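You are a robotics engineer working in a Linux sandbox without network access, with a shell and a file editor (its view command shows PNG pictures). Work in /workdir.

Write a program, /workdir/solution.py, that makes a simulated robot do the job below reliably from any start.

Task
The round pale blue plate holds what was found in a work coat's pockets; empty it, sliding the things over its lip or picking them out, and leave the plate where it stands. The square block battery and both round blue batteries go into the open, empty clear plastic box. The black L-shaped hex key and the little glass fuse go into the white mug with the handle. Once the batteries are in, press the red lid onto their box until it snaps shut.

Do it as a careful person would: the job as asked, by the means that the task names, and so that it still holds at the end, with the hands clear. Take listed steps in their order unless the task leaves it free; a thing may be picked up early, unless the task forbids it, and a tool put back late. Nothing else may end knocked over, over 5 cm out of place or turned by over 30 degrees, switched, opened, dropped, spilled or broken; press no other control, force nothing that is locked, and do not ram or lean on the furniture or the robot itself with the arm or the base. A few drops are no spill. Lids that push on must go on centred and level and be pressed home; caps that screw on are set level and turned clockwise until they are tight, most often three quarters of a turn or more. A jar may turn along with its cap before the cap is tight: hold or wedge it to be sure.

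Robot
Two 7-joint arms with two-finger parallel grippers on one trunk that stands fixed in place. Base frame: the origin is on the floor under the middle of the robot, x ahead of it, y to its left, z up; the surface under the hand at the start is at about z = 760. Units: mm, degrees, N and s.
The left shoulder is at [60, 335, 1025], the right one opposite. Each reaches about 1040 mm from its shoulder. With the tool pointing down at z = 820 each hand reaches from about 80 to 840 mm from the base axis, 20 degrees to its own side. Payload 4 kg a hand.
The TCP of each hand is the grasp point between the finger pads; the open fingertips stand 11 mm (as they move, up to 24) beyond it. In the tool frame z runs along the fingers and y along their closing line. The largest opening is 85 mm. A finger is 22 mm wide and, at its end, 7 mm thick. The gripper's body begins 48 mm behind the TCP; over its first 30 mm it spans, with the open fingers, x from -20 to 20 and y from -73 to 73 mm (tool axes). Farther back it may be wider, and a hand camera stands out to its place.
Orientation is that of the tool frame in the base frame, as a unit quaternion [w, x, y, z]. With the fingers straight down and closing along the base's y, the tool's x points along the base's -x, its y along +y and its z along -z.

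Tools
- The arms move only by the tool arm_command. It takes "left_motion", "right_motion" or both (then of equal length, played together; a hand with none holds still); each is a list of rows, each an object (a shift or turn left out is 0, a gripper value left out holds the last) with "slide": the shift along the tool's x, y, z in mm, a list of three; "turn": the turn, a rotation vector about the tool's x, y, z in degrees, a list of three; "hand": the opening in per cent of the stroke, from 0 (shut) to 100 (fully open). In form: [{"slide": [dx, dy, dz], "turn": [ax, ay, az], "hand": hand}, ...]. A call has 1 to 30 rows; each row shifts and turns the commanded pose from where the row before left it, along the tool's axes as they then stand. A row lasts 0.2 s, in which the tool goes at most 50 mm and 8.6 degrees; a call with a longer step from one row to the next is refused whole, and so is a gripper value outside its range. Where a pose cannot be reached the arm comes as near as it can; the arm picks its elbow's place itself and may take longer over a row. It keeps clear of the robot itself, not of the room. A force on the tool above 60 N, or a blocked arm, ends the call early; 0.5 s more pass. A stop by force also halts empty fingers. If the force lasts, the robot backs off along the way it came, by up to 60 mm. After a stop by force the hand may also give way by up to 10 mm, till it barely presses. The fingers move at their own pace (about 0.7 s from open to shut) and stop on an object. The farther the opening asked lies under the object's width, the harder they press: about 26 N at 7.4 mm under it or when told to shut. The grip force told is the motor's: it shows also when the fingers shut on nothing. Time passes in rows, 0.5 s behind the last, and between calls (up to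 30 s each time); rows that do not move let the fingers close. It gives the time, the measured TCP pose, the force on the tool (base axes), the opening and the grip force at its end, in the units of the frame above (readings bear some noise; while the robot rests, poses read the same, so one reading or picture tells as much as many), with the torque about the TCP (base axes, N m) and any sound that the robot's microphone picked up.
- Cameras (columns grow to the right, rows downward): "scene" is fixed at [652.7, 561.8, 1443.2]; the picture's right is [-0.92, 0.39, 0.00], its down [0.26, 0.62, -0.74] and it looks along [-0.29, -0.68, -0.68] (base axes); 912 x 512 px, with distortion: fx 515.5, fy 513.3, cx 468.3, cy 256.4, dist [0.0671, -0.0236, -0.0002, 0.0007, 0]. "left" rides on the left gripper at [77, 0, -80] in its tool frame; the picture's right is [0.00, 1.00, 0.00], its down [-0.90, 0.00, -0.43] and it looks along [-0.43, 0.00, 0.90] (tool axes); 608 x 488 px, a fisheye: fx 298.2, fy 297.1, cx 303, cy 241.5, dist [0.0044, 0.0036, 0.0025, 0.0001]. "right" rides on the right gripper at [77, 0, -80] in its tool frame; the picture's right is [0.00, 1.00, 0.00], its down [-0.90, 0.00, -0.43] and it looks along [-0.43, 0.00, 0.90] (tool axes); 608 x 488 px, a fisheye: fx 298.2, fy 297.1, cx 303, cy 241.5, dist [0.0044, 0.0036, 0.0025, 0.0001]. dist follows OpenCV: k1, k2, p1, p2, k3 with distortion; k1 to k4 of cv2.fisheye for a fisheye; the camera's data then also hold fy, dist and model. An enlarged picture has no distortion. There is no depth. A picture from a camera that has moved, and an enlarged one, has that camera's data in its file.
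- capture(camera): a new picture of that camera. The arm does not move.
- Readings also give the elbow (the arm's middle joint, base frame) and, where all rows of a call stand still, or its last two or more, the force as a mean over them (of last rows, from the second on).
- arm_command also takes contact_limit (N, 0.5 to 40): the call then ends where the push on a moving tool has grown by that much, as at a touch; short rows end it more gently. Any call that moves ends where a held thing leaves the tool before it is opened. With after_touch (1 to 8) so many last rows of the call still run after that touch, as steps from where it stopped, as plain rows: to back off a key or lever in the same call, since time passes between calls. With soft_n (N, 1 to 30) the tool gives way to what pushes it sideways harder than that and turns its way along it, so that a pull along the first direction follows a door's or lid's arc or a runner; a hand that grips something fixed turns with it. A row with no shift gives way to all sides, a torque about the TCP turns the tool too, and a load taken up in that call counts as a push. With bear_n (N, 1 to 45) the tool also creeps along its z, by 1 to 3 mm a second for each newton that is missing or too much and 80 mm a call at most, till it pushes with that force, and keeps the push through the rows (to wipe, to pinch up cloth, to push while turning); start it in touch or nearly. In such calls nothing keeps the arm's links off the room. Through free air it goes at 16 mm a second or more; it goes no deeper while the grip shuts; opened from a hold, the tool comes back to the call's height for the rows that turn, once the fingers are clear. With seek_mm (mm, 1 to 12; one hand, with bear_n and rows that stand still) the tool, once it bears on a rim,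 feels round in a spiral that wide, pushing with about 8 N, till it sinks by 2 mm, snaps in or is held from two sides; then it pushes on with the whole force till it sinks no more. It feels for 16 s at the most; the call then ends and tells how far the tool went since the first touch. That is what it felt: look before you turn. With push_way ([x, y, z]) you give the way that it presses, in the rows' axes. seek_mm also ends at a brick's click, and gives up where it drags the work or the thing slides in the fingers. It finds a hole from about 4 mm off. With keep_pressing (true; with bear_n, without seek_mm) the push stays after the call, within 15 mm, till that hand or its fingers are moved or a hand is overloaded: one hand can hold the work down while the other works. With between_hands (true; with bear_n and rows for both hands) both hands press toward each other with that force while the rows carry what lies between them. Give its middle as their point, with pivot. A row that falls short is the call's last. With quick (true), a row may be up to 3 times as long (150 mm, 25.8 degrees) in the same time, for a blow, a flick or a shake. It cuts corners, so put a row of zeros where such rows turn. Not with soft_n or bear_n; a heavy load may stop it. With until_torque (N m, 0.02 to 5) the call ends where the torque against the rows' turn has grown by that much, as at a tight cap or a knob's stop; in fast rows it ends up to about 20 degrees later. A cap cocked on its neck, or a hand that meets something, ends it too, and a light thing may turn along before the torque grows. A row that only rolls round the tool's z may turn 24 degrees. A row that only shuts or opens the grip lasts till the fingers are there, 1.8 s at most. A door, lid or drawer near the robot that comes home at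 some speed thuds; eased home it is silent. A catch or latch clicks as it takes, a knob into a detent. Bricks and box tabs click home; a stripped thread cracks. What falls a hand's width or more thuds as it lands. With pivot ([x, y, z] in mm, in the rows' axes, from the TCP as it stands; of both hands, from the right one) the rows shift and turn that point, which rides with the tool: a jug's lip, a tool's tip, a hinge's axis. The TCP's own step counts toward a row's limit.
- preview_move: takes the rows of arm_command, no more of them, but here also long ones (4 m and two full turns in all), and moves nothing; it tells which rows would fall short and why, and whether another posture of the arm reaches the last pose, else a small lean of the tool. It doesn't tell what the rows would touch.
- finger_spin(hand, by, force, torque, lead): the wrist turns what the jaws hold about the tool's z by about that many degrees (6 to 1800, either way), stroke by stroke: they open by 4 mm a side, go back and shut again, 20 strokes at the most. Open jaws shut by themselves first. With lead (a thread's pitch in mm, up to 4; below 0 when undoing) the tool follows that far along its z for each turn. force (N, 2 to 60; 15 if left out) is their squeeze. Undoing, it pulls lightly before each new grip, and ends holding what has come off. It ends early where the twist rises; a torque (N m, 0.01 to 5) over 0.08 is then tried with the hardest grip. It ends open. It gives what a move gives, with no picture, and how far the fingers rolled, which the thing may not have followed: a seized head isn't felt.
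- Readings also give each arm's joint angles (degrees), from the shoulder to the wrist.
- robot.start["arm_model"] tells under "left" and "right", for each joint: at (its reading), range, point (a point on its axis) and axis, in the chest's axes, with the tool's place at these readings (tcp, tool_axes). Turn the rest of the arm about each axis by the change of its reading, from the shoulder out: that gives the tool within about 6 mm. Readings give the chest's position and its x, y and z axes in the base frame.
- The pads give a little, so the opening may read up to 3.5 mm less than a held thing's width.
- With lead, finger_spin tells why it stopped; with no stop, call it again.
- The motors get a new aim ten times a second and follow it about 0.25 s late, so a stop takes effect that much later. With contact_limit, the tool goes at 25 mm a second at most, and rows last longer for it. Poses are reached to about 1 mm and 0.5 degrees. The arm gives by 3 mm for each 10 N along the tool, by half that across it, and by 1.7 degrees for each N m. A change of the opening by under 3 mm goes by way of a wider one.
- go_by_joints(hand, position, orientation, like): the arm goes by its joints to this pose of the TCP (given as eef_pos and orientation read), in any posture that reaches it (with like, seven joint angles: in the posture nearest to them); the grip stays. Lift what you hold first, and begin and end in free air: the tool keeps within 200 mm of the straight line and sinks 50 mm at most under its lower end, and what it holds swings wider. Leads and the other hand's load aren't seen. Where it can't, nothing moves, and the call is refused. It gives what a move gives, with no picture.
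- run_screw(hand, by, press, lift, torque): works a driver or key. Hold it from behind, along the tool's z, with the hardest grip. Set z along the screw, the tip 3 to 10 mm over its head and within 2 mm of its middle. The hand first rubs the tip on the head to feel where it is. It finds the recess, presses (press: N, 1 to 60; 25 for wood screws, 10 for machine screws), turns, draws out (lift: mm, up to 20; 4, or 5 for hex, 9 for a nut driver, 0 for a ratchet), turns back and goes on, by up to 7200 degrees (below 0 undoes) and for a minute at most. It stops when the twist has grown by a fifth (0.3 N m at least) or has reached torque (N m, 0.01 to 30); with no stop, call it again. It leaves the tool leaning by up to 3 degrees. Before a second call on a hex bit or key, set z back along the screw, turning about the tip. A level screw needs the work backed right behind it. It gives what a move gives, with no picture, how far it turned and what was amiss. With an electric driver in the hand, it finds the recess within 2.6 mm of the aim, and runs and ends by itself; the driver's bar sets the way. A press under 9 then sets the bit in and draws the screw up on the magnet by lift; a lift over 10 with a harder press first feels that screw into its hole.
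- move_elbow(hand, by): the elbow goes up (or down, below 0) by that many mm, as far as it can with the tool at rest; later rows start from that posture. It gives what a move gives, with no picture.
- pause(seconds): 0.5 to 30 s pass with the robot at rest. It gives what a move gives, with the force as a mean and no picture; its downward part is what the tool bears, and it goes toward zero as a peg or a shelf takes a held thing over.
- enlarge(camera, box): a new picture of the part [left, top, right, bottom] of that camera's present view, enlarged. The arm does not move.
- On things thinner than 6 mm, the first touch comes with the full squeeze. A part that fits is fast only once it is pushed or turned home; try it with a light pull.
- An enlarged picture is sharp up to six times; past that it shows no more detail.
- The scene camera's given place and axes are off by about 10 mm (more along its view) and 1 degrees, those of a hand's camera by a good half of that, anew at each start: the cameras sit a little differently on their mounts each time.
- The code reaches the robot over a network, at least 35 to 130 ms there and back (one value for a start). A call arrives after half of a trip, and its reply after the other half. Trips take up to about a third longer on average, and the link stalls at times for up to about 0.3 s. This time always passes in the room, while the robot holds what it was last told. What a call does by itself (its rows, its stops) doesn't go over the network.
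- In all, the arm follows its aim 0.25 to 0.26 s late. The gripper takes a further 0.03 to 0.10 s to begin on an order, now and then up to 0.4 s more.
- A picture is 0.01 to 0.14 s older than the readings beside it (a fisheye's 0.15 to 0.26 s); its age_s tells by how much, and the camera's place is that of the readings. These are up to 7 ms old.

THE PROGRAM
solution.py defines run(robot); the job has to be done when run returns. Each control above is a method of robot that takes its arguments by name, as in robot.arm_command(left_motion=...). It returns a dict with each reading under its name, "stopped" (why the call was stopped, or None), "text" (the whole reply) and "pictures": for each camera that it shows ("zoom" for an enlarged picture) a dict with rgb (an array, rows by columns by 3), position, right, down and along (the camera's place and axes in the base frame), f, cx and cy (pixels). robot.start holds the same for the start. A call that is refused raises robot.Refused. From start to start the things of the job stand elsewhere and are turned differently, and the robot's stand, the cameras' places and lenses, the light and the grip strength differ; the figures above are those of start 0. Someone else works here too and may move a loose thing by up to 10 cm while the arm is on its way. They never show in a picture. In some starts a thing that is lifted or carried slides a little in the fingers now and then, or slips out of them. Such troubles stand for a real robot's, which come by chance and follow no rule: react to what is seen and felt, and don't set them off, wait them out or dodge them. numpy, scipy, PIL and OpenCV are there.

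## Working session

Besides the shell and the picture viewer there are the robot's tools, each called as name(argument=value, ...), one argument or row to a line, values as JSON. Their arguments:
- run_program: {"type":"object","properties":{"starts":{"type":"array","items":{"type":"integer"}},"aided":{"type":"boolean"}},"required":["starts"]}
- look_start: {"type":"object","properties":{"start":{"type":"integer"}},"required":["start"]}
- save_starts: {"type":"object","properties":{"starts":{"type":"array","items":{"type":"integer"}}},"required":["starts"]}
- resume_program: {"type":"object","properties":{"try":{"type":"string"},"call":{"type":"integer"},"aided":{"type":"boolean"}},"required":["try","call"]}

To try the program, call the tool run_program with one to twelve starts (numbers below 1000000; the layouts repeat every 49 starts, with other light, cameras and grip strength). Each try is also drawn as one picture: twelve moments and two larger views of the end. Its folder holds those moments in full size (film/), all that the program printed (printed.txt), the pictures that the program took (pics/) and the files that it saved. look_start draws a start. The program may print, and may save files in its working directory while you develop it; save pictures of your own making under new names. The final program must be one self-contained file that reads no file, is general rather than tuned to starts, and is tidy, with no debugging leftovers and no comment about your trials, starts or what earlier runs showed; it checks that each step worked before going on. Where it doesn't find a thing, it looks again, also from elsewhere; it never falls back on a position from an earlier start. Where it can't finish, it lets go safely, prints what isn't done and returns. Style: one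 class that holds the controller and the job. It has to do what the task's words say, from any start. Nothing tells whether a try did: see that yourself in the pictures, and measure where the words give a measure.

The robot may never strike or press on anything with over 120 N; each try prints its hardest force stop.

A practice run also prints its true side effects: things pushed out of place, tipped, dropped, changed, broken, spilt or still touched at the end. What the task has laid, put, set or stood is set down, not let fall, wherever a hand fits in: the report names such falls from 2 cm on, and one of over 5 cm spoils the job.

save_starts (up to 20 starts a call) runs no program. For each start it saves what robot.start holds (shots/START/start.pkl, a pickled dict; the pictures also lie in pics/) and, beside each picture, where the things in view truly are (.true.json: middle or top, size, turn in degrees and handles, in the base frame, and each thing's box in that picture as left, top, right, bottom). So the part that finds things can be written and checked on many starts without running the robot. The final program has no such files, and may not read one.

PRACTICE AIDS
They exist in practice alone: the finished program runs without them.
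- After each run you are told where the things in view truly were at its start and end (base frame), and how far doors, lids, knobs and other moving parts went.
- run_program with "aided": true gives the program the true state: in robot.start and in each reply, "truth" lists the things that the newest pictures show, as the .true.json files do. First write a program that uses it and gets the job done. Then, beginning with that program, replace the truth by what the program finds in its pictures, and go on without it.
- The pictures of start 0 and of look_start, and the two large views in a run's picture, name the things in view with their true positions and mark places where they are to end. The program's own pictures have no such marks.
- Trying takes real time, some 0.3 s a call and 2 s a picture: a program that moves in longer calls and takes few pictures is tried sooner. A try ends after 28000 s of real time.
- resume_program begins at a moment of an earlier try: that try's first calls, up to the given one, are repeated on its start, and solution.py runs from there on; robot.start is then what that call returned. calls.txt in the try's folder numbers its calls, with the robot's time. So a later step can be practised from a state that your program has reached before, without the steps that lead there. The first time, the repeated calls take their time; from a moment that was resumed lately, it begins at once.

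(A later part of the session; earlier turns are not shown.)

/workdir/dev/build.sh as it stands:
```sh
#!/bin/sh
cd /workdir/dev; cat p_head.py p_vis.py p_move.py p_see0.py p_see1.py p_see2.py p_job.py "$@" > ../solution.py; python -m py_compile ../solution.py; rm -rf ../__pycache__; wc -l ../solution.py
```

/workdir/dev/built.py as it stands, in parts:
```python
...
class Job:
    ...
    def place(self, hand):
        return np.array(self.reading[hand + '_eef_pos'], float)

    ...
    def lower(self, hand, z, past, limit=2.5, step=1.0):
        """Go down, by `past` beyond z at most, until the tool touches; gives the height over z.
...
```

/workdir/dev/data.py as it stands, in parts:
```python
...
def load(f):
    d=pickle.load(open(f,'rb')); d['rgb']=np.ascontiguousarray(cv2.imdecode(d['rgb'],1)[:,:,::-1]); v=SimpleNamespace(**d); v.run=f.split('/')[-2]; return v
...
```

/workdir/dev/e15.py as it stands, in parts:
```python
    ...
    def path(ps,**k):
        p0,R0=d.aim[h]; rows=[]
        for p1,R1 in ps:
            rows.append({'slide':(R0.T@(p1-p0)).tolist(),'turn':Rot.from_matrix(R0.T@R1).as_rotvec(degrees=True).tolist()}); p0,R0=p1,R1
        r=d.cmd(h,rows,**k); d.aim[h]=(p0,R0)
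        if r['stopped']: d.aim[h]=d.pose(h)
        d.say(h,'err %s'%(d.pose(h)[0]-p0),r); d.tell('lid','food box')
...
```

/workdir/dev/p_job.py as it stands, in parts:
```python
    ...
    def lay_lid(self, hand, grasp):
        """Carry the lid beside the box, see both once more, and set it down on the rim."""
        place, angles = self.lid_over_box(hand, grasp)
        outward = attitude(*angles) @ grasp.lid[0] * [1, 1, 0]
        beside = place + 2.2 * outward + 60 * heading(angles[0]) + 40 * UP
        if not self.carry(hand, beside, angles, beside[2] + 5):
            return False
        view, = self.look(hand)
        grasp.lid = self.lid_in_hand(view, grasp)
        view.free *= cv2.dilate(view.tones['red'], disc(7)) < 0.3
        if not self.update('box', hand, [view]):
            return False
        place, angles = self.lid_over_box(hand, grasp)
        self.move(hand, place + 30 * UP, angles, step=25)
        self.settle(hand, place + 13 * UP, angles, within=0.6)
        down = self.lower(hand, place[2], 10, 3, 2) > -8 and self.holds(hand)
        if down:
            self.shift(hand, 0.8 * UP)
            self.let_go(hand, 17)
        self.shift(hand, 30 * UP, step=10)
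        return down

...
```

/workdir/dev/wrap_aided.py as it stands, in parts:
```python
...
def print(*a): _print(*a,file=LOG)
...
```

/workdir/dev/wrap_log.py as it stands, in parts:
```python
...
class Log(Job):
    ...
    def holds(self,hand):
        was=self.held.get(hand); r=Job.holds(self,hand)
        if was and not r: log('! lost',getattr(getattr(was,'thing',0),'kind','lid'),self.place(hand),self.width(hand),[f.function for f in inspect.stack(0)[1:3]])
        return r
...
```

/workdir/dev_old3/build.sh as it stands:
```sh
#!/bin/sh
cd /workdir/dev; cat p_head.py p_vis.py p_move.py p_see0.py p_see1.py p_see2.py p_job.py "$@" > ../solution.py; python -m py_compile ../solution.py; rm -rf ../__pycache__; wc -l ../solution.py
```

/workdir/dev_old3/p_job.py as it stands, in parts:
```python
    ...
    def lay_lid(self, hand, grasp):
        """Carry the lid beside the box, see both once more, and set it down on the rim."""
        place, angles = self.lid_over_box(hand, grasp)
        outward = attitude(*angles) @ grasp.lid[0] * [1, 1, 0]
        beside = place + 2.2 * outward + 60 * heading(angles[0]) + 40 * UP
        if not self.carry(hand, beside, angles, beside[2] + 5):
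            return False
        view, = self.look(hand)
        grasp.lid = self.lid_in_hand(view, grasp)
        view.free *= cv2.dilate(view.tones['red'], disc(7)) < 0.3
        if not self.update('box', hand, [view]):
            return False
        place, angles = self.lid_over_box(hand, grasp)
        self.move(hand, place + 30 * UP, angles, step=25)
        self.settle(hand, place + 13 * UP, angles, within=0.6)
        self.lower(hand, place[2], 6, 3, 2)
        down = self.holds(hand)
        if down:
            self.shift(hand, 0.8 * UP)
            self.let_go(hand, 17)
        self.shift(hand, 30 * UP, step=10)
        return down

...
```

```bash
cd /workdir/dev; cat data.py mont.py; python - <<'E'
import sys; sys.path.insert(0,'.')
import pickle,cv2,numpy as np
ims=[]
for f in ['030_start20/v59_close_box_l','030_start25/v45_close_box_l','030_start12/v54_locate_r','030_start12/v58_pick_r']:
    try:
        d=pickle.load(open(f'../runs/{f}.pkl','rb')); ims.append(cv2.imdecode(d['rgb'],1))
    except Exception as e: print(e); ims.append(np.zeros((488,608,3),np.uint8))
cv2.imwrite('../view/a.png',np.vstack([np.hstack(ims[:2]),np.hstack(ims[2:])]))
E
grep -n -A22 'locate key 54' ../runs/030_start12/log.txt | cut -c1-170
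```

```text
import pickle,glob,cv2,numpy as np,os
from types import SimpleNamespace
def load(f):
    d=pickle.load(open(f,'rb')); d['rgb']=np.ascontiguousarray(cv2.imdecode(d['rgb'],1)[:,:,::-1]); v=SimpleNamespace(**d); v.run=f.split('/')[-2]; return v
def views(run,pat='*'): return [load(f) for f in sorted(glob.glob(f'{run}/v[0-9]*_{pat}.pkl'),key=lambda f:int(os.path.basename(f)[1:].split('_')[0]))]
def sheet(ims,n,out='view/a.png',k=1,names=None):
    ims=[cv2.resize(np.ascontiguousarray(i if i.ndim==3 else np.dstack([i]*3)).astype(np.uint8),None,fx=k,fy=k,interpolation=cv2.INTER_AREA if k<1 else cv2.INTER_CUBIC) for i in ims]
    H=max(i.shape[0] for i in ims); W=max(i.shape[1] for i in ims); ims=[np.pad(i,((0,H-i.shape[0]),(0,W-i.shape[1]),(0,0))) for i in ims]
    for i,s in zip(ims,names or []): cv2.putText(i,s,(3,12),0,0.42,(0,255,0),1)
    while len(ims)%n: ims.append(ims[0]*0)
    cv2.imwrite(out,np.vstack([np.hstack(ims[i:i+n]) for i in range(0,len(ims),n)])[:,:,::-1])
import pickle,sys,numpy as np,cv2
def load(s): return pickle.load(open(f'/workdir/shots/{s}/start.pkl','rb'))
if __name__=='__main__':
    cam=sys.argv[1]; ss=[int(a) for a in sys.argv[3:]]
    ims=[]
    for s in ss:
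        im=load(s)['pictures'][cam]['rgb'][:,:,::-1].copy()
        cv2.putText(im,str(s),(10,30),0,1,(0,255,0),2); ims.append(im)
    n=2 if cam=='scene' else 3
    while len(ims)%n: ims.append(ims[0]*0)
    cv2.imwrite(sys.argv[2],np.vstack([np.hstack(ims[i:i+n]) for i in range(0,len(ims),n)]))
270:! locate key 54 4 [ -87.7 -219.2    2.5] (95.0, 36.0, 5.0) 108 score 0.64 cost 12.2 err [-0.6 -0.7] -0.3 tilt 0 z [760.0, 765.0]
271-  450.5 r pick<f                     [ 515.1 -309.3  914.1] [-90  20   0] w 85.2 g 0.1 Fz 0.3 
272-  451.9 r grip<pick                  [ 515.  -309.3  914.1] [-90  20   0] w 14.1 g 0.1 Fz -0.2 
273-  453.3 r swing<pick                 [ 479.1 -296.7  914.4] [-72  20   0] w 14.1 g 0.1 Fz 0.3 
274-  454.4 r pick<f                     [ 486.8 -297.8  860.5] [-72  20   1] w 21.4 g 16.8 Fz 10.4 
275-# again 58_pick_r [-0.1 -1.   0. ] 0.0 score 0.79 err [-1.5 -0.3] -0.3 tilt 0 z [760.0, 765.0]
276-  456.8 r settle<pick                [ 480.5 -296.2  846.5] [-72  20  -1] w 14.7 g 0.4 Fz 1.1 the force on the tool changed by as much as w
277-  457.5 r grip<let_go                [ 479.5 -296.5  846.7] [-72  20   0] w 14.7 g 0.1 Fz 0.6 
278-  458.9 r pick<f                     [ 478.7 -296.4  906.4] [-72  20   0] w 14.7 g 0.0 Fz -0.5 
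279-! pick False
280-  460.2 r grip<look_down             [ 478.8 -296.3  906.2] [-72  20   0] w 85.4 g 0.1 Fz -1.0 
281-  462.8 r swing<look_down            [ 548.  -113.1  913.8] [-90  20   0] w 85.4 g 0.0 Fz -0.1 
282-  463.8 r look_down<look_twice       [ 548.2 -113.1  869.4] [-90  20   0] w 85.4 g 0.0 Fz 0.6 
283-  465.9 r look_down<look_twice       [ 548.1 -113.3  915. ] [-90  20   0] w 85.4 g 0.0 Fz -0.2 
284-  467.5 r swing<look_down            [592.9 -38.8 914.3] [-90  20   0] w 85.4 g 0.0 Fz 0.2 
285-  468.4 r look_down<look_twice       [593.9 -38.6 869.8] [-90  20   0] w 85.4 g 0.0 Fz 1.0 
286-  473.5 r look_down<look_twice       [592.7 -38.4 913.9] [-90  20   0] w 85.4 g 0.0 Fz -0.7 
287-  476.4 r swing<look_down            [ 470.3 -382.9  915.2] [-90  20   0] w 85.4 g 0.0 Fz 1.1 
288-  477.2 r look_down<look_twice       [ 470.5 -381.   889.6] [-90  20   0] w 85.4 g 0.0 Fz -0.5 
289-  479.1 r look_down<look_twice       [ 470.  -381.6  914.4] [-90  20   0] w 85.4 g 0.1 Fz -0.5 
290-  480.3 r swing<look_down            [ 515.6 -307.6  914.9] [-90  20   0] w 85.4 g 0.0 Fz -0.3 
291-  481.2 r look_down<look_twice       [ 514.4 -308.3  888.5] [-90  20   0] w 85.4 g 0.1 Fz 0.9 
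292-  487.7 r look_down<look_twice       [ 513.9 -308.6  915.1] [-90  20   0] w 85.4 g 0.0 Fz 0.4 
```

View /workdir/view/a.png

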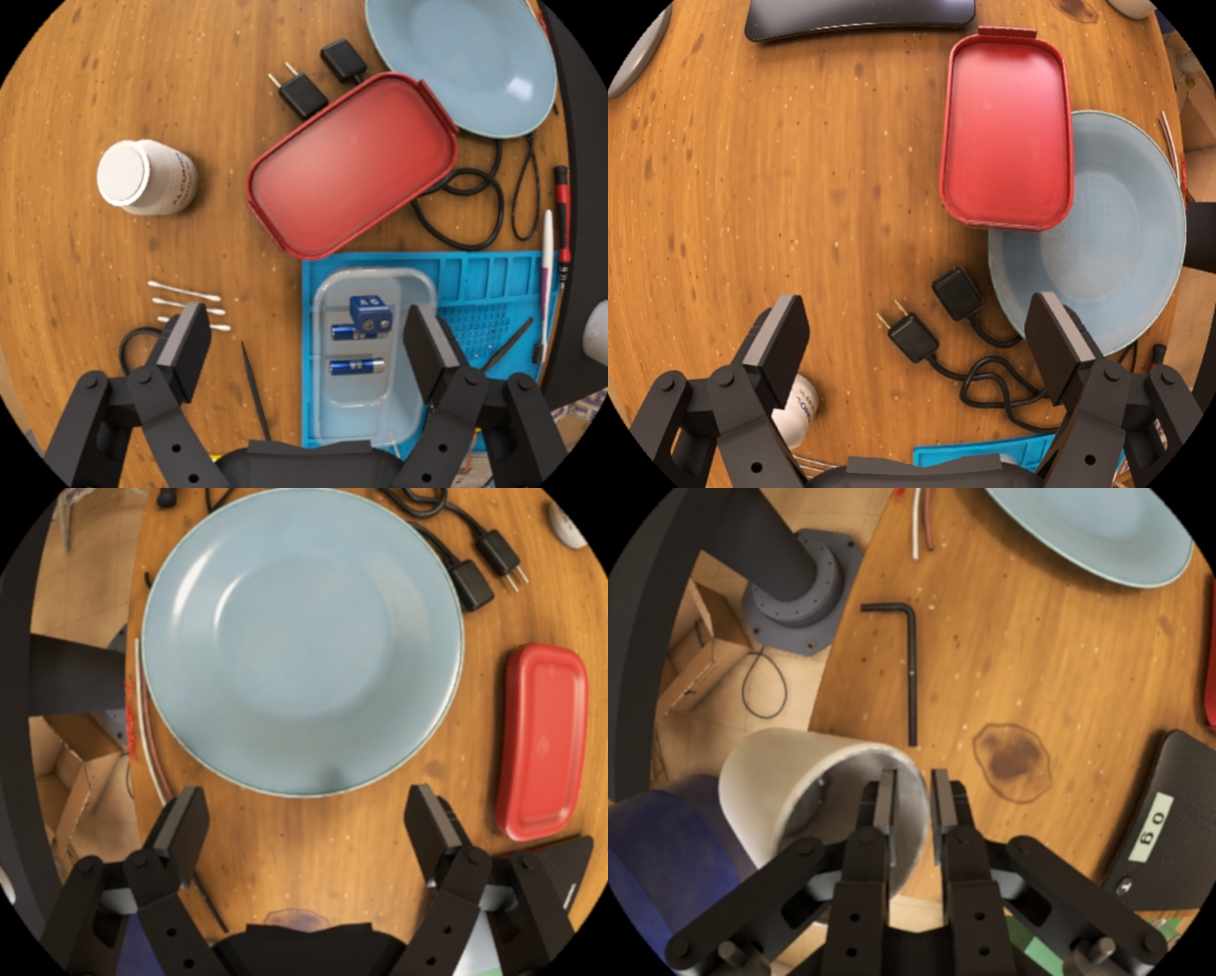

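```bash
cd /workdir/runs; grep -n "lost\|MOVED\|slip\|False" 025_start57/log.txt | head -20; grep -n "pick_lid\|lay_lid\|key" 025_start57/log.txt | cut -c1-140 | head -50; sed -n 157,175p 024_start8/printed.txt | cut -c1-160; ls 024_start8/film
```

```text
15:LOCATE cell [('block', array([ 31.5, -35. ,  28.3]), -90.0), ('cell', array([-18.5,  24. ,  11.3]), -94.0), ('cell', array([-49.5, -14. ,
37:LOCATE cell [('block', array([ 32.5, -35. ,  28.3]), -90.0), ('cell', array([ 92.5, 274. ,  17. ]), 0.0), ('cell', array([-49.5, -14. ,  
56:LOCATE block [('block', array([ 32.5, -35. ,  28.3]), -90.0), ('cell', array([ 93.5, 270. ,  17. ]), 5.0), ('cell', array([ 93.5, 297. , 
79:LOCATE fuse [('block', array([ 93.5, 339. ,  34. ]), 0.0), ('cell', array([ 93.5, 270. ,  17. ]), 5.0), ('cell', array([ 93.5, 297. ,  17
99:LOCATE key [('block', array([ 93.5, 339. ,  34. ]), 0.0), ('cell', array([ 93.5, 270. ,  17. ]), 5.0), ('cell', array([ 93.5, 297. ,  17.
110:KEY in hand {'name': 'hex key', 'centre': [357.0, -304.0, 884.0], 'size': [95.0, 36.0, 5.0], 'yaw': 81.0, 'tilt': 36, 'foot_top_z': [854
111:  190.1 r put_key_in_mug<stow          [ 367.7 -339.   976.9] [-100.   20.    1.] w 5.1 g 6.5 Fz 0.2 J [ 95 -47  74 119  32  66  46] E 1
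112:  192.8 r put_key_in_mug<stow          [ 368.1 -339.7  977.1] [-100.   20.    0.] w 5.1 g 7.4 Fz 0.3 J [ 95 -13 110 118  -9  58  99] E 1
114:  196.4 r settle<put_key_in_mug        [ 390.1 -279.1  973.2] [-100.  -49.    0.] w 5.1 g 7.5 Fz -0.2 J [175 -52 109  99  52 117  -1] E 
115:  197.3 r settle<put_key_in_mug        [ 391.5 -276.4  960.6] [-100.  -48.   -0.] w 5.1 g 7.8 Fz 0.3 J [175 -54 108 100  53 117  -3] E 1
116:  198.0 r settle<put_key_in_mug        [ 391.5 -276.4  961. ] [-100.  -48.   -0.] w 5.1 g 7.3 Fz -0.7 J [175 -54 108 100  53 117  -3] E 
117:  198.9 r settle<put_key_in_mug        [ 393.2 -275.1  958.6] [-100.  -48.   -0.] w 5.1 g 6.8 Fz 0.2 J [175 -54 108  99  53 117  -3] E 1
118:  201.7 r put_key_in_mug<stow          [ 392.8 -274.3  909.4] [-100.  -47.   -0.] w 5.1 g 6.7 Fz 0.0 J [175 -63 105 102  58 117 -10] E 1
119:  207.4 r lower<put_key_in_mug         [ 393.8 -273.9  867. ] [-100.  -47.   -0.] w 4.9 g 7.1 Fz 0.2 J [175 -70 105 103  62 117 -14] E 1
120:  209.5 r lower<put_key_in_mug         [ 393.8 -274.2  855.1] [-100.  -47.   -0.] w 4.9 g 6.6 Fz -0.7 J [175 -71 105 103  63 117 -15] E 
121:  210.5 r grip<put_key_in_mug          [ 393.7 -274.2  855.5] [-100.  -47.   -0.] w 13.6 g 0.1 Fz 0.1 J [175 -71 105 103  63 116 -15] E 
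122:  211.2 r put_key_in_mug<stow          [ 393.2 -274.4  857.3] [-100.  -47.   -0.] w 13.6 g 0.1 Fz 0.5 J [175 -71 105 103  63 117 -15] E 
123:  213.1 r put_key_in_mug<stow          [ 394.1 -276.   948.4] [-100.  -47.   -0.] w 14.0 g 0.0 Fz -0.6 J [175 -55 108 100  54 116  -3] E
124:key True
128:  222.8 l travel<pick_lid              [ 514.5 -122.9  913. ] [90. 20.  0.] w 29.7 g 0.0 Fz 0.5 J [ 37  42   0  71 -19  55  62] E 1333 
129:  223.8 l travel<pick_lid              [ 518.8 -122.3  878. ] [89. 20. -0.] w 29.7 g 0.1 Fz 0.4 J [ 36  45   0  73 -20  50  65] E 1322 
130:  228.2 l settle<pick_lid              [ 517.9 -148.2  814.9] [90. 20. -0.] w 29.7 g 0.0 Fz 1.0 J [ 38  51  -1  72 -20  44  64] E 1282 
131:  229.6 l settle<pick_lid              [ 517.  -148.1  815.1] [90. 20. -0.] w 29.7 g 0.1 Fz 0.0 J [ 38  51  -1  73 -20  44  64] E 1286 
132:  230.4 l settle<pick_lid              [ 518.3 -149.   816.4] [90. 20. -0.] w 29.7 g 0.0 Fz -1.0 J [ 38  51  -1  72 -20  44  64] E 1285 
133:  231.1 l settle<pick_lid              [ 516.5 -148.8  817.3] [90. 20. -0.] w 29.7 g 0.0 Fz -0.5 J [ 38  51  -1  72 -20  44  64] E 1287 
134:  234.1 l lower<pick_lid               [ 517.  -149.2  808.9] [90. 20. -0.] w 29.7 g 0.0 Fz 1.5 J [ 38  52  -1  73 -20  43  64] E 1279 t
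135:  234.8 l settle<pick_lid              [ 517.1 -147.7  809.4] [90. 20. -0.] w 29.7 g 0.0 Fz -0.4 J [ 38  52  -1  73 -20  43  64] E 1286 
136:  235.7 l settle<pick_lid              [ 516.3 -148.7  809.8] [90. 20. -0.] w 29.7 g 0.0 Fz 0.6 J [ 38  52  -1  73 -20  43  64] E 1281 
137:  236.4 l settle<pick_lid              [ 517.3 -148.6  810.2] [90. 20. -0.] w 29.7 g 0.0 Fz -0.1 J [ 38  52  -1  73 -20  43  64] E 1281 
138:  237.2 l settle<pick_lid              [ 517.2 -148.6  810.1] [90. 20. -0.] w 29.7 g 0.0 Fz -0.9 J [ 38  52  -1  73 -20  43  64] E 1281 
139:  238.2 l grip<pick_lid                [ 517.1 -148.6  810.2] [90. 20. -0.] w 12.0 g 8.6 Fz -0.1 J [ 38  52  -1  73 -20  43  64] E 1281 
140:  238.9 l grip<pick_lid                [ 517.1 -148.6  810.2] [90. 20. -0.] w 12.0 g 21.2 Fz 0.7 J [ 38  52  -1  73 -20  43  64] E 1281 
141:  240.2 l pick_lid<close_box           [ 516.9 -148.4  830.7] [90. 20. -0.] w 12.0 g 20.6 Fz -0.2 J [ 38  50  -1  72 -19  45  63] E 1293
145:  247.4 l lay_lid<close_box            [397.  241.2 896.2] [90. 20.  0.] w 12.0 g 21.2 Fz 0.5 J [ -7  18  -5 120 -26  44 111] E 1423 
146:  248.2 l settle<lay_lid               [396.1 240.9 879.8] [90. 20. -0.] w 12.0 g 20.2 Fz 0.0 J [ -8  20  -6 122 -27  41 113] E 1420 
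147:  248.9 l settle<lay_lid               [396.9 241.1 880. ] [90. 20. -0.] w 12.0 g 21.2 Fz -0.6 J [ -8  20  -6 122 -27  41 113] E 1420 
148:  249.6 l settle<lay_lid               [397.5 240.4 880.2] [90. 20. -0.] w 12.0 g 20.7 Fz -0.2 J [ -8  20  -6 122 -27  41 113] E 1421 
149:  251.9 l lower<lay_lid                [399.  240.3 866.8] [90. 20. -0.] w 12.0 g 21.0 Fz 1.1 J [ -8  22  -7 122 -28  39 114] E 1417 the
150:  252.7 l lay_lid<close_box            [399.  240.3 866.8] [90. 20. -0.] w 12.0 g 20.3 Fz -0.5 J [ -8  22  -7 122 -28  39 114] E 1417 
151:  253.6 l grip<lay_lid                 [399.  240.3 866.9] [90. 20. -0.] w 17.0 g 0.6 Fz 0.1 J [ -8  22  -7 122 -28  39 114] E 1417 
152:  254.8 l lay_lid<close_box            [398.1 241.3 897.8] [90. 20. -0.] w 17.0 g 0.1 Fz 0.1 J [ -8  18  -6 120 -26  44 111] E 1425 
  258.7 l travel<carry                 [501.7 103.2 911.2] [90. 20. -0.] w 0.2 g 25.8 Fz 0.1 the held thing left the tool; the commanded p
  260.6 l travel<pick_lid              [ 518.8 -126.4  909.8] [90. 20.  0.] w 30.3 g 0.0 Fz 0.3 
  261.6 l travel<pick_lid              [ 515.9 -121.2  878.2] [90. 20. -0.] w 30.3 g 0.0 Fz 0.7 
MOVED lid namespace(at=array([ 560., -150.,  787.]), yaw=90.0) namespace(at=array([509., -35., 795.]), yaw=103.0)
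  263.9 l travel<pick_lid              [ 514.4 -121.8  909.3] [90. 20. -0.] w 30.3 g 0.0 Fz -0.4 
  265.2 l travel<pick_lid              [459.6 -17.4 912.2] [103.  20.   0.] w 30.3 g 0.0 Fz -1.0 
  266.0 l travel<pick_lid              [462.4 -17.6 885.4] [103.  20.   0.] w 30.3 g 0.0 Fz -0.2 
  270.4 l settle<pick_lid              [466.4 -43.1 824.2] [103.  20.  -0.] w 30.3 g 0.0 Fz 0.8 
  273.6 l lower<pick_lid               [466.7 -43.5 812. ] [103.  20.  -0.] w 30.3 g 0.1 Fz 0.0 
  274.3 l settle<pick_lid              [467.5 -43.  813.4] [103.  20.  -0.] w 30.3 g 0.1 Fz 0.2 
  275.1 l settle<pick_lid              [466.5 -43.4 813.1] [103.  20.  -0.] w 30.3 g 0.0 Fz 0.4 
  276.6 l grip<pick_lid                [466.7 -43.5 814.2] [103.  20.  -0.] w 11.9 g 14.3 Fz 0.2 
  277.6 l grip<pick_lid                [466.6 -43.6 814.2] [103.  20.  -0.] w 11.9 g 32.9 Fz 0.6 
  278.9 l pick_lid<close_box           [466.  -43.8 833.2] [103.  20.  -0.] w 11.9 g 32.6 Fz -0.4 
  280.1 l travel<carry                 [465.9 -43.2 907.8] [103.  20.  -0.] w 11.9 g 33.0 Fz 0.0 
  282.7 l travel<carry                 [493.8 295.7 908.6] [90. 20. -0.] w 11.9 g 32.5 Fz -0.3 
LID in hand {'name': 'lid', 'centre': [537.0, 293.0, 878.0], 'size': [170.0, 98.0, 17.0], 'yaw': -90.0, 'tilt': 3, 'foot_top_z': [864.0, 891.0]} expected [537.1
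  285.4 l lay_lid<close_box            [396.6 242.2 890.4] [90. 20. -0.] w 11.9 g 32.4 Fz -0.4 
  286.2 l settle<lay_lid               [397.6 240.  875.3] [90. 19. -0.] w 11.9 g 33.2 Fz 0.4 
00_0s.png
01_17s.png
02_40s.png
03_58s.png
04_76s.png
05_104s.png
06_123s.png
07_154s.png
08_185s.png
09_220s.png
10_274s.png
11_314s.png
```

```bash
cd /workdir/runs; grep -n -B14 -A22 '! lay_lid False' 030_start12/log.txt | cut -c1-160; grep -h 'grip<pick_lid' 030*/log.txt | grep -v ' w [23][0-9]\.' | awk '{printf "%s/%s ", $(NF-4), $(NF-2)} END {print ""}'; grep -n -A14 'locate cell 26' 030_start12/log.txt | cut -c1-160
```

```text
429-  783.9 l pick_lid<f                 [715.8 -91.5 828.7] [90 35  0] w 12.0 g 31.6 Fz -1.9 
430-# pick_lid True
431-  785.1 l carry<carry                [714.5 -92.6 915.2] [90 35  0] w 12.0 g 31.6 Fz -1.4 
432-  787.8 l swing<carry                [710.4 332.9 915.3] [84 35  0] w 12.0 g 32.0 Fz -0.7 
433-  788.6 l carry<carry                [709.9 333.8 905.1] [83 35  0] w 12.0 g 32.3 Fz 0.0 
434-# lid in hand [-0.1  0.1  0.8] [ 0.  -0.7  0. ] 0 [865.0, 882.0]
435-# update 99_lay_lid_l box True [655.2 289.5 826.8] 83.5 tilt 0.0 share 0.97 moved 1.2 err [-0.5  0.2] -0.5 tilt 0 z [766.0, 827.0]
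436-  791.6 l lay_lid<f                  [616.5 301.5 897.2] [84 36  0] w 12.0 g 32.5 Fz -0.6 
437-  792.5 l settle<lay_lid             [614.4 303.8 877.9] [84 36  0] w 12.0 g 31.7 Fz -0.3 
438-  793.3 l settle<lay_lid             [613.5 302.6 879.1] [84 36  0] w 12.0 g 32.4 Fz -0.2 
439-  794.0 l settle<lay_lid             [613.4 303.7 880.1] [84 36  0] w 12.0 g 31.9 Fz 0.0 
440-  794.8 l settle<lay_lid             [613.4 303.6 880. ] [84 36  0] w 12.0 g 32.0 Fz -0.9 
441-  798.1 l lower<lay_lid              [613.6 302.7 858.3] [84 36  0] w 12.0 g 31.7 Fz -0.3 the force on the tool changed by as much as w
442-  799.2 l lay_lid<f                  [613.2 303.  888.5] [83 36  0] w 12.0 g 31.9 Fz -1.2 
443:! lay_lid False
444-  800.0 l carry<carry                [612.6 302.7 915.1] [84 36  0] w 12.0 g 31.7 Fz -1.6 
445-  802.4 l swing<carry                [711.3 331.9 914.9] [84 36  0] w 12.0 g 31.6 Fz -0.8 
446-  803.2 l carry<carry                [711.2 334.5 906.7] [84 36  0] w 12.0 g 31.7 Fz -0.4 
447-# lid in hand [1.  0.2 1.3] [ 0.1 -3.  -0. ] 2 [863.0, 884.0]
448-# update 100_lay_lid_l box True [655.5 289.8 826.7] 83.5 tilt 0.0 share 0.95 moved 0.4 err [-0.8  0.4] -0.5 tilt 0 z [766.0, 827.0]
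449-  806.2 l lay_lid<f                  [615.7 307.5 897.2] [83 39 -1] w 12.0 g 31.7 Fz -0.2 
450-  807.0 l settle<lay_lid             [614.5 305.1 878.7] [83 39  0] w 12.0 g 32.4 Fz -0.3 
451-  807.7 l settle<lay_lid             [615.3 306.6 879.8] [83 39  0] w 12.0 g 32.2 Fz -0.4 
452-  808.5 l settle<lay_lid             [614.3 305.4 878.1] [83 39  0] w 12.0 g 32.1 Fz -0.2 
453-  809.2 l settle<lay_lid             [614.5 305.3 879.4] [83 39  0] w 12.0 g 32.2 Fz -0.6 
454-  811.5 l lower<lay_lid              [614.8 305.6 868.5] [83 39  0] w 12.0 g 31.8 Fz 0.1 the force on the tool changed by as much as w
455-  813.3 l lower<lay_lid              [614.2 305.6 862. ] [83 39  0] w 12.0 g 32.0 Fz -0.1 the force on the tool changed by as much as w
456-  814.0 l lay_lid<f                  [614.2 305.6 862.9] [83 39  0] w 12.0 g 31.8 Fz -0.5 
457-  815.0 l grip<let_go                [614.3 305.6 863.1] [83 39  0] w 16.7 g 0.0 Fz -0.2 
458-  816.1 l lay_lid<f                  [614.3 305.6 891.9] [83 39  0] w 16.7 g 0.2 Fz -0.2 
459-# lay_lid True
460-  816.9 l press_lid<f                [614.6 306.  913.5] [83 39  0] w 16.7 g 0.0 Fz -0.4 
461-  817.9 l grip<press_lid             [614.6 305.7 913.6] [83 39  0] w 0.1 g 26.8 Fz -0.3 
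462-  820.3 l swing<press_lid            [659. 319. 930.] [83  0  0] w 0.1 g 26.2 Fz -0.2 
463-# update 101_press_lid_l lid True [655.7 291.  838.3] 83.5 tilt 4.1 share 1.00 moved 1.3 err [-1.  -0.4] -0.5 tilt 4 z [815.0, 845.0]
464-  823.0 l press_lid<f                [656.2 290.4 879.5] [83  0  0] w 0.1 g 26.3 Fz -0.2 
465-  826.3 l lower<press_lid            [655.4 291.9 858.5] [83  0  0] w 0.1 g 27.3 Fz 0.0 the force on the tool changed by as much as w
12.0/4.3 12.0/31.9 11.8/8.1 11.8/37.3 9.6/0.2 0.0/30.7 10.0/0.1 2.7/32.6 10.1/0.0 0.0/30.5 10.2/1.1 the/the 10.1/0.1 0.0/30.8 11.8/9.3 11.8/43.0 9.3/0.1 3.0/36.9 10.0/0.0 2.4/37.2 9.9/0.1 0.3/34.2 10.0/0.0 2.8/37.6 10.1/0.8 3.2/38.2 12.0/5.7 12.0/41.9 12.0/6.0 12.0/41.0 
94:! locate cell 26 4 [ 33.9 193.5   7. ] (50.0, 14.0, 14.0) -29 score 572.16 cost 24.3 err [-1.9  0.4] -1.1 tilt 59 z [757.0, 777.0]
95-  159.1 l pick<f                     [601.2 152.4 914.8] [90 20  0] w 85.4 g 0.0 Fz -0.1 
96-  160.4 l grip<pick                  [601.2 152.2 914.6] [90 20  0] w 26.4 g 0.1 Fz -0.4 
97-  165.2 l swing<pick                 [580.8 176.1 916. ] [151   0   0] w 26.4 g 0.1 Fz -0.1 
98-  166.4 l pick<f                     [580.6 177.  848.9] [151   0   0] w 26.4 g 0.1 Fz 0.3 
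99-# again 30_pick_l [-1.6  0.4 -0. ] 0.2 score 522.88 err [-3.4  0.1] -0.8 tilt 59 z [757.0, 777.0]
100-  169.6 l settle<pick                [579.1 176.9 811.9] [151   0   0] w 26.4 g 0.2 Fz 0.2 
101-  172.2 l lower<pick                 [579.6 176.  790.7] [151   0   0] w 26.4 g 0.1 Fz 0.7 the force on the tool changed by as much as w
102-  173.4 l lower<pick                 [579.6 176.2 790.7] [151   0   0] w 26.4 g 0.1 Fz 1.3 the force on the tool changed by as much as w
103-  175.0 l grip<pick                  [578.9 176.3 791.1] [151   0   0] w 13.6 g 23.6 Fz 3.2 
104-  176.2 l pick<f                     [578.3 176.  810.4] [151   0   0] w 13.6 g 23.1 Fz -0.1 
105-# pick True
106-  177.6 l carry<carry                [578.7 175.8 916.1] [151   0   0] w 13.6 g 23.6 Fz -1.2 
107-  178.9 l swing<carry                [609.6 293.8 915.1] [174   0   0] w 13.6 g 23.5 Fz -0.8 
108-  179.7 l carry<carry                [611.  294.4 910.3] [174   0   0] w 13.6 g 23.9 Fz 0.2 
```

```bash
cd /workdir; python - <<'E'
import json,glob,numpy as np
from collections import defaultdict
D=defaultdict(list)
for s in range(39):
    T={}
    for f in glob.glob(f'shots/{s}/pics/*.true.json')+glob.glob(f'shots/{s}/*.true.json'):
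        j=json.load(open(f)); j=j if isinstance(j,list) else j.get('things',j)
        for x in j: T[x['name']]=x
    if 'block battery' not in T: continue
    p=np.array(T['block battery']['centre'][:2])-[31.5,-35]
    for n,x in T.items():
        if 'centre' in x: D[n].append(np.r_[np.array(x['centre'][:2])-p,x.get('foot_top_z',[0,0])[1]-760,(x.get('size') or [0,0,0])[:2],x.get('yaw',0) or 0])
np.set_printoptions(precision=0,suppress=True,linewidth=200)
for n,v in sorted(D.items(),key=lambda kv:kv[1][0][1]):
    v=np.array(v,float)
    if abs(v[0,1])<450 and max(v[0,3:5])>25: print('%-26s'%n,len(v),np.median(v,0),'spread',np.ptp(v[:,:2],axis=0))
E
```

```text
kitchen scale              12 [ 222. -272.   18.  170.  220.  -90.] spread [0. 0.]
mug                        39 [ -18. -266.   95.  116.   78.  -10.] spread [148. 146.]
lid                        24 [212. -82.  27. 170.  98. -90.] spread [1. 0.]
red wire tangle            8 [-139.  -64.    5.   68.    8.  -89.] spread [1. 0.]
block battery              39 [ 32. -35.  53.  26.  18. -90.] spread [0. 0.]
aa battery                 39 [-50. -14.  19.  50.  14. -88.] spread [1. 0.]
hex key                    39 [ 4. -2.  9. 95. 36.  0.] spread [1. 0.]
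plate                      29 [ -0.   0.  29. 227. 224. -90.] spread [1. 0.]
glass fuse                 39 [ 42.  35.  11.  32.   6. -90.] spread [1. 0.]
extension lead coupler     23 [134.  47.  16.  40.  30. -57.] spread [1. 0.]
extension lead plug        21 [176.  79.  16.  57.  30. -51.] spread [1. 0.]
alcohol dispenser          8 [292. 158.  82.  58.  58. -90.] spread [1. 0.]
clean cotton swab          3 [282. 259.   5.  74.   4. -10.] spread [ 7. 32.]
old toothbrush             24 [-100.  269.   20.  185.   20.  -79.] spread [1. 0.]
food box                   39 [ 92. 308.  67. 162.  90. -90.] spread [43.  9.]
bent tweezers              18 [-52. 337.   4. 108.  15.  41.] spread [1. 0.]
spudger                    6 [216. 380.   4. 148.   6. -81.] spread [0. 0.]
screen flex cable          7 [-54. 396.  10.  15.  83. -90.] spread [1. 0.]
flex bracket               10 [-12. 406.  11.  27.  11. -90.] spread [1. 0.]
opened phone               4 [-40. 415.  10.  72. 148. -90.] spread [1. 0.]
phone battery              1 [-52. 415.  10.  62.  79. -90.] spread [0. 0.]
board flex cable           3 [-54. 417.  10.  13.  79. -90.] spread [1. 0.]
silicone repair mat        2 [ 20. 446.   6. 449. 300. -90.] spread [0. 0.]
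```

```bash
cd /workdir/dev; python - <<'E'
p='p_job.py'; s=open(p).read()
new="""        self.lower(hand, place[2], 6, 3, 2)
        down = self.holds(hand)
"""
old="""        down = self.lower(hand, place[2], 10, 3, 2) > -8 and self.holds(hand)
"""
assert old in s; s=s.replace(old,new)
open(p,'w').write(s)
E
./build.sh wrap_log.py
python -c "print([(n,n%49) for n in [1003,1010,1017,1031,1038,1045,1052,1059,1066,1080,1087,1094]])"
```

```text
1197 ../solution.py
[(1003, 23), (1010, 30), (1017, 37), (1031, 2), (1038, 9), (1045, 16), (1052, 23), (1059, 30), (1066, 37), (1080, 2), (1087, 9), (1094, 16)]
```

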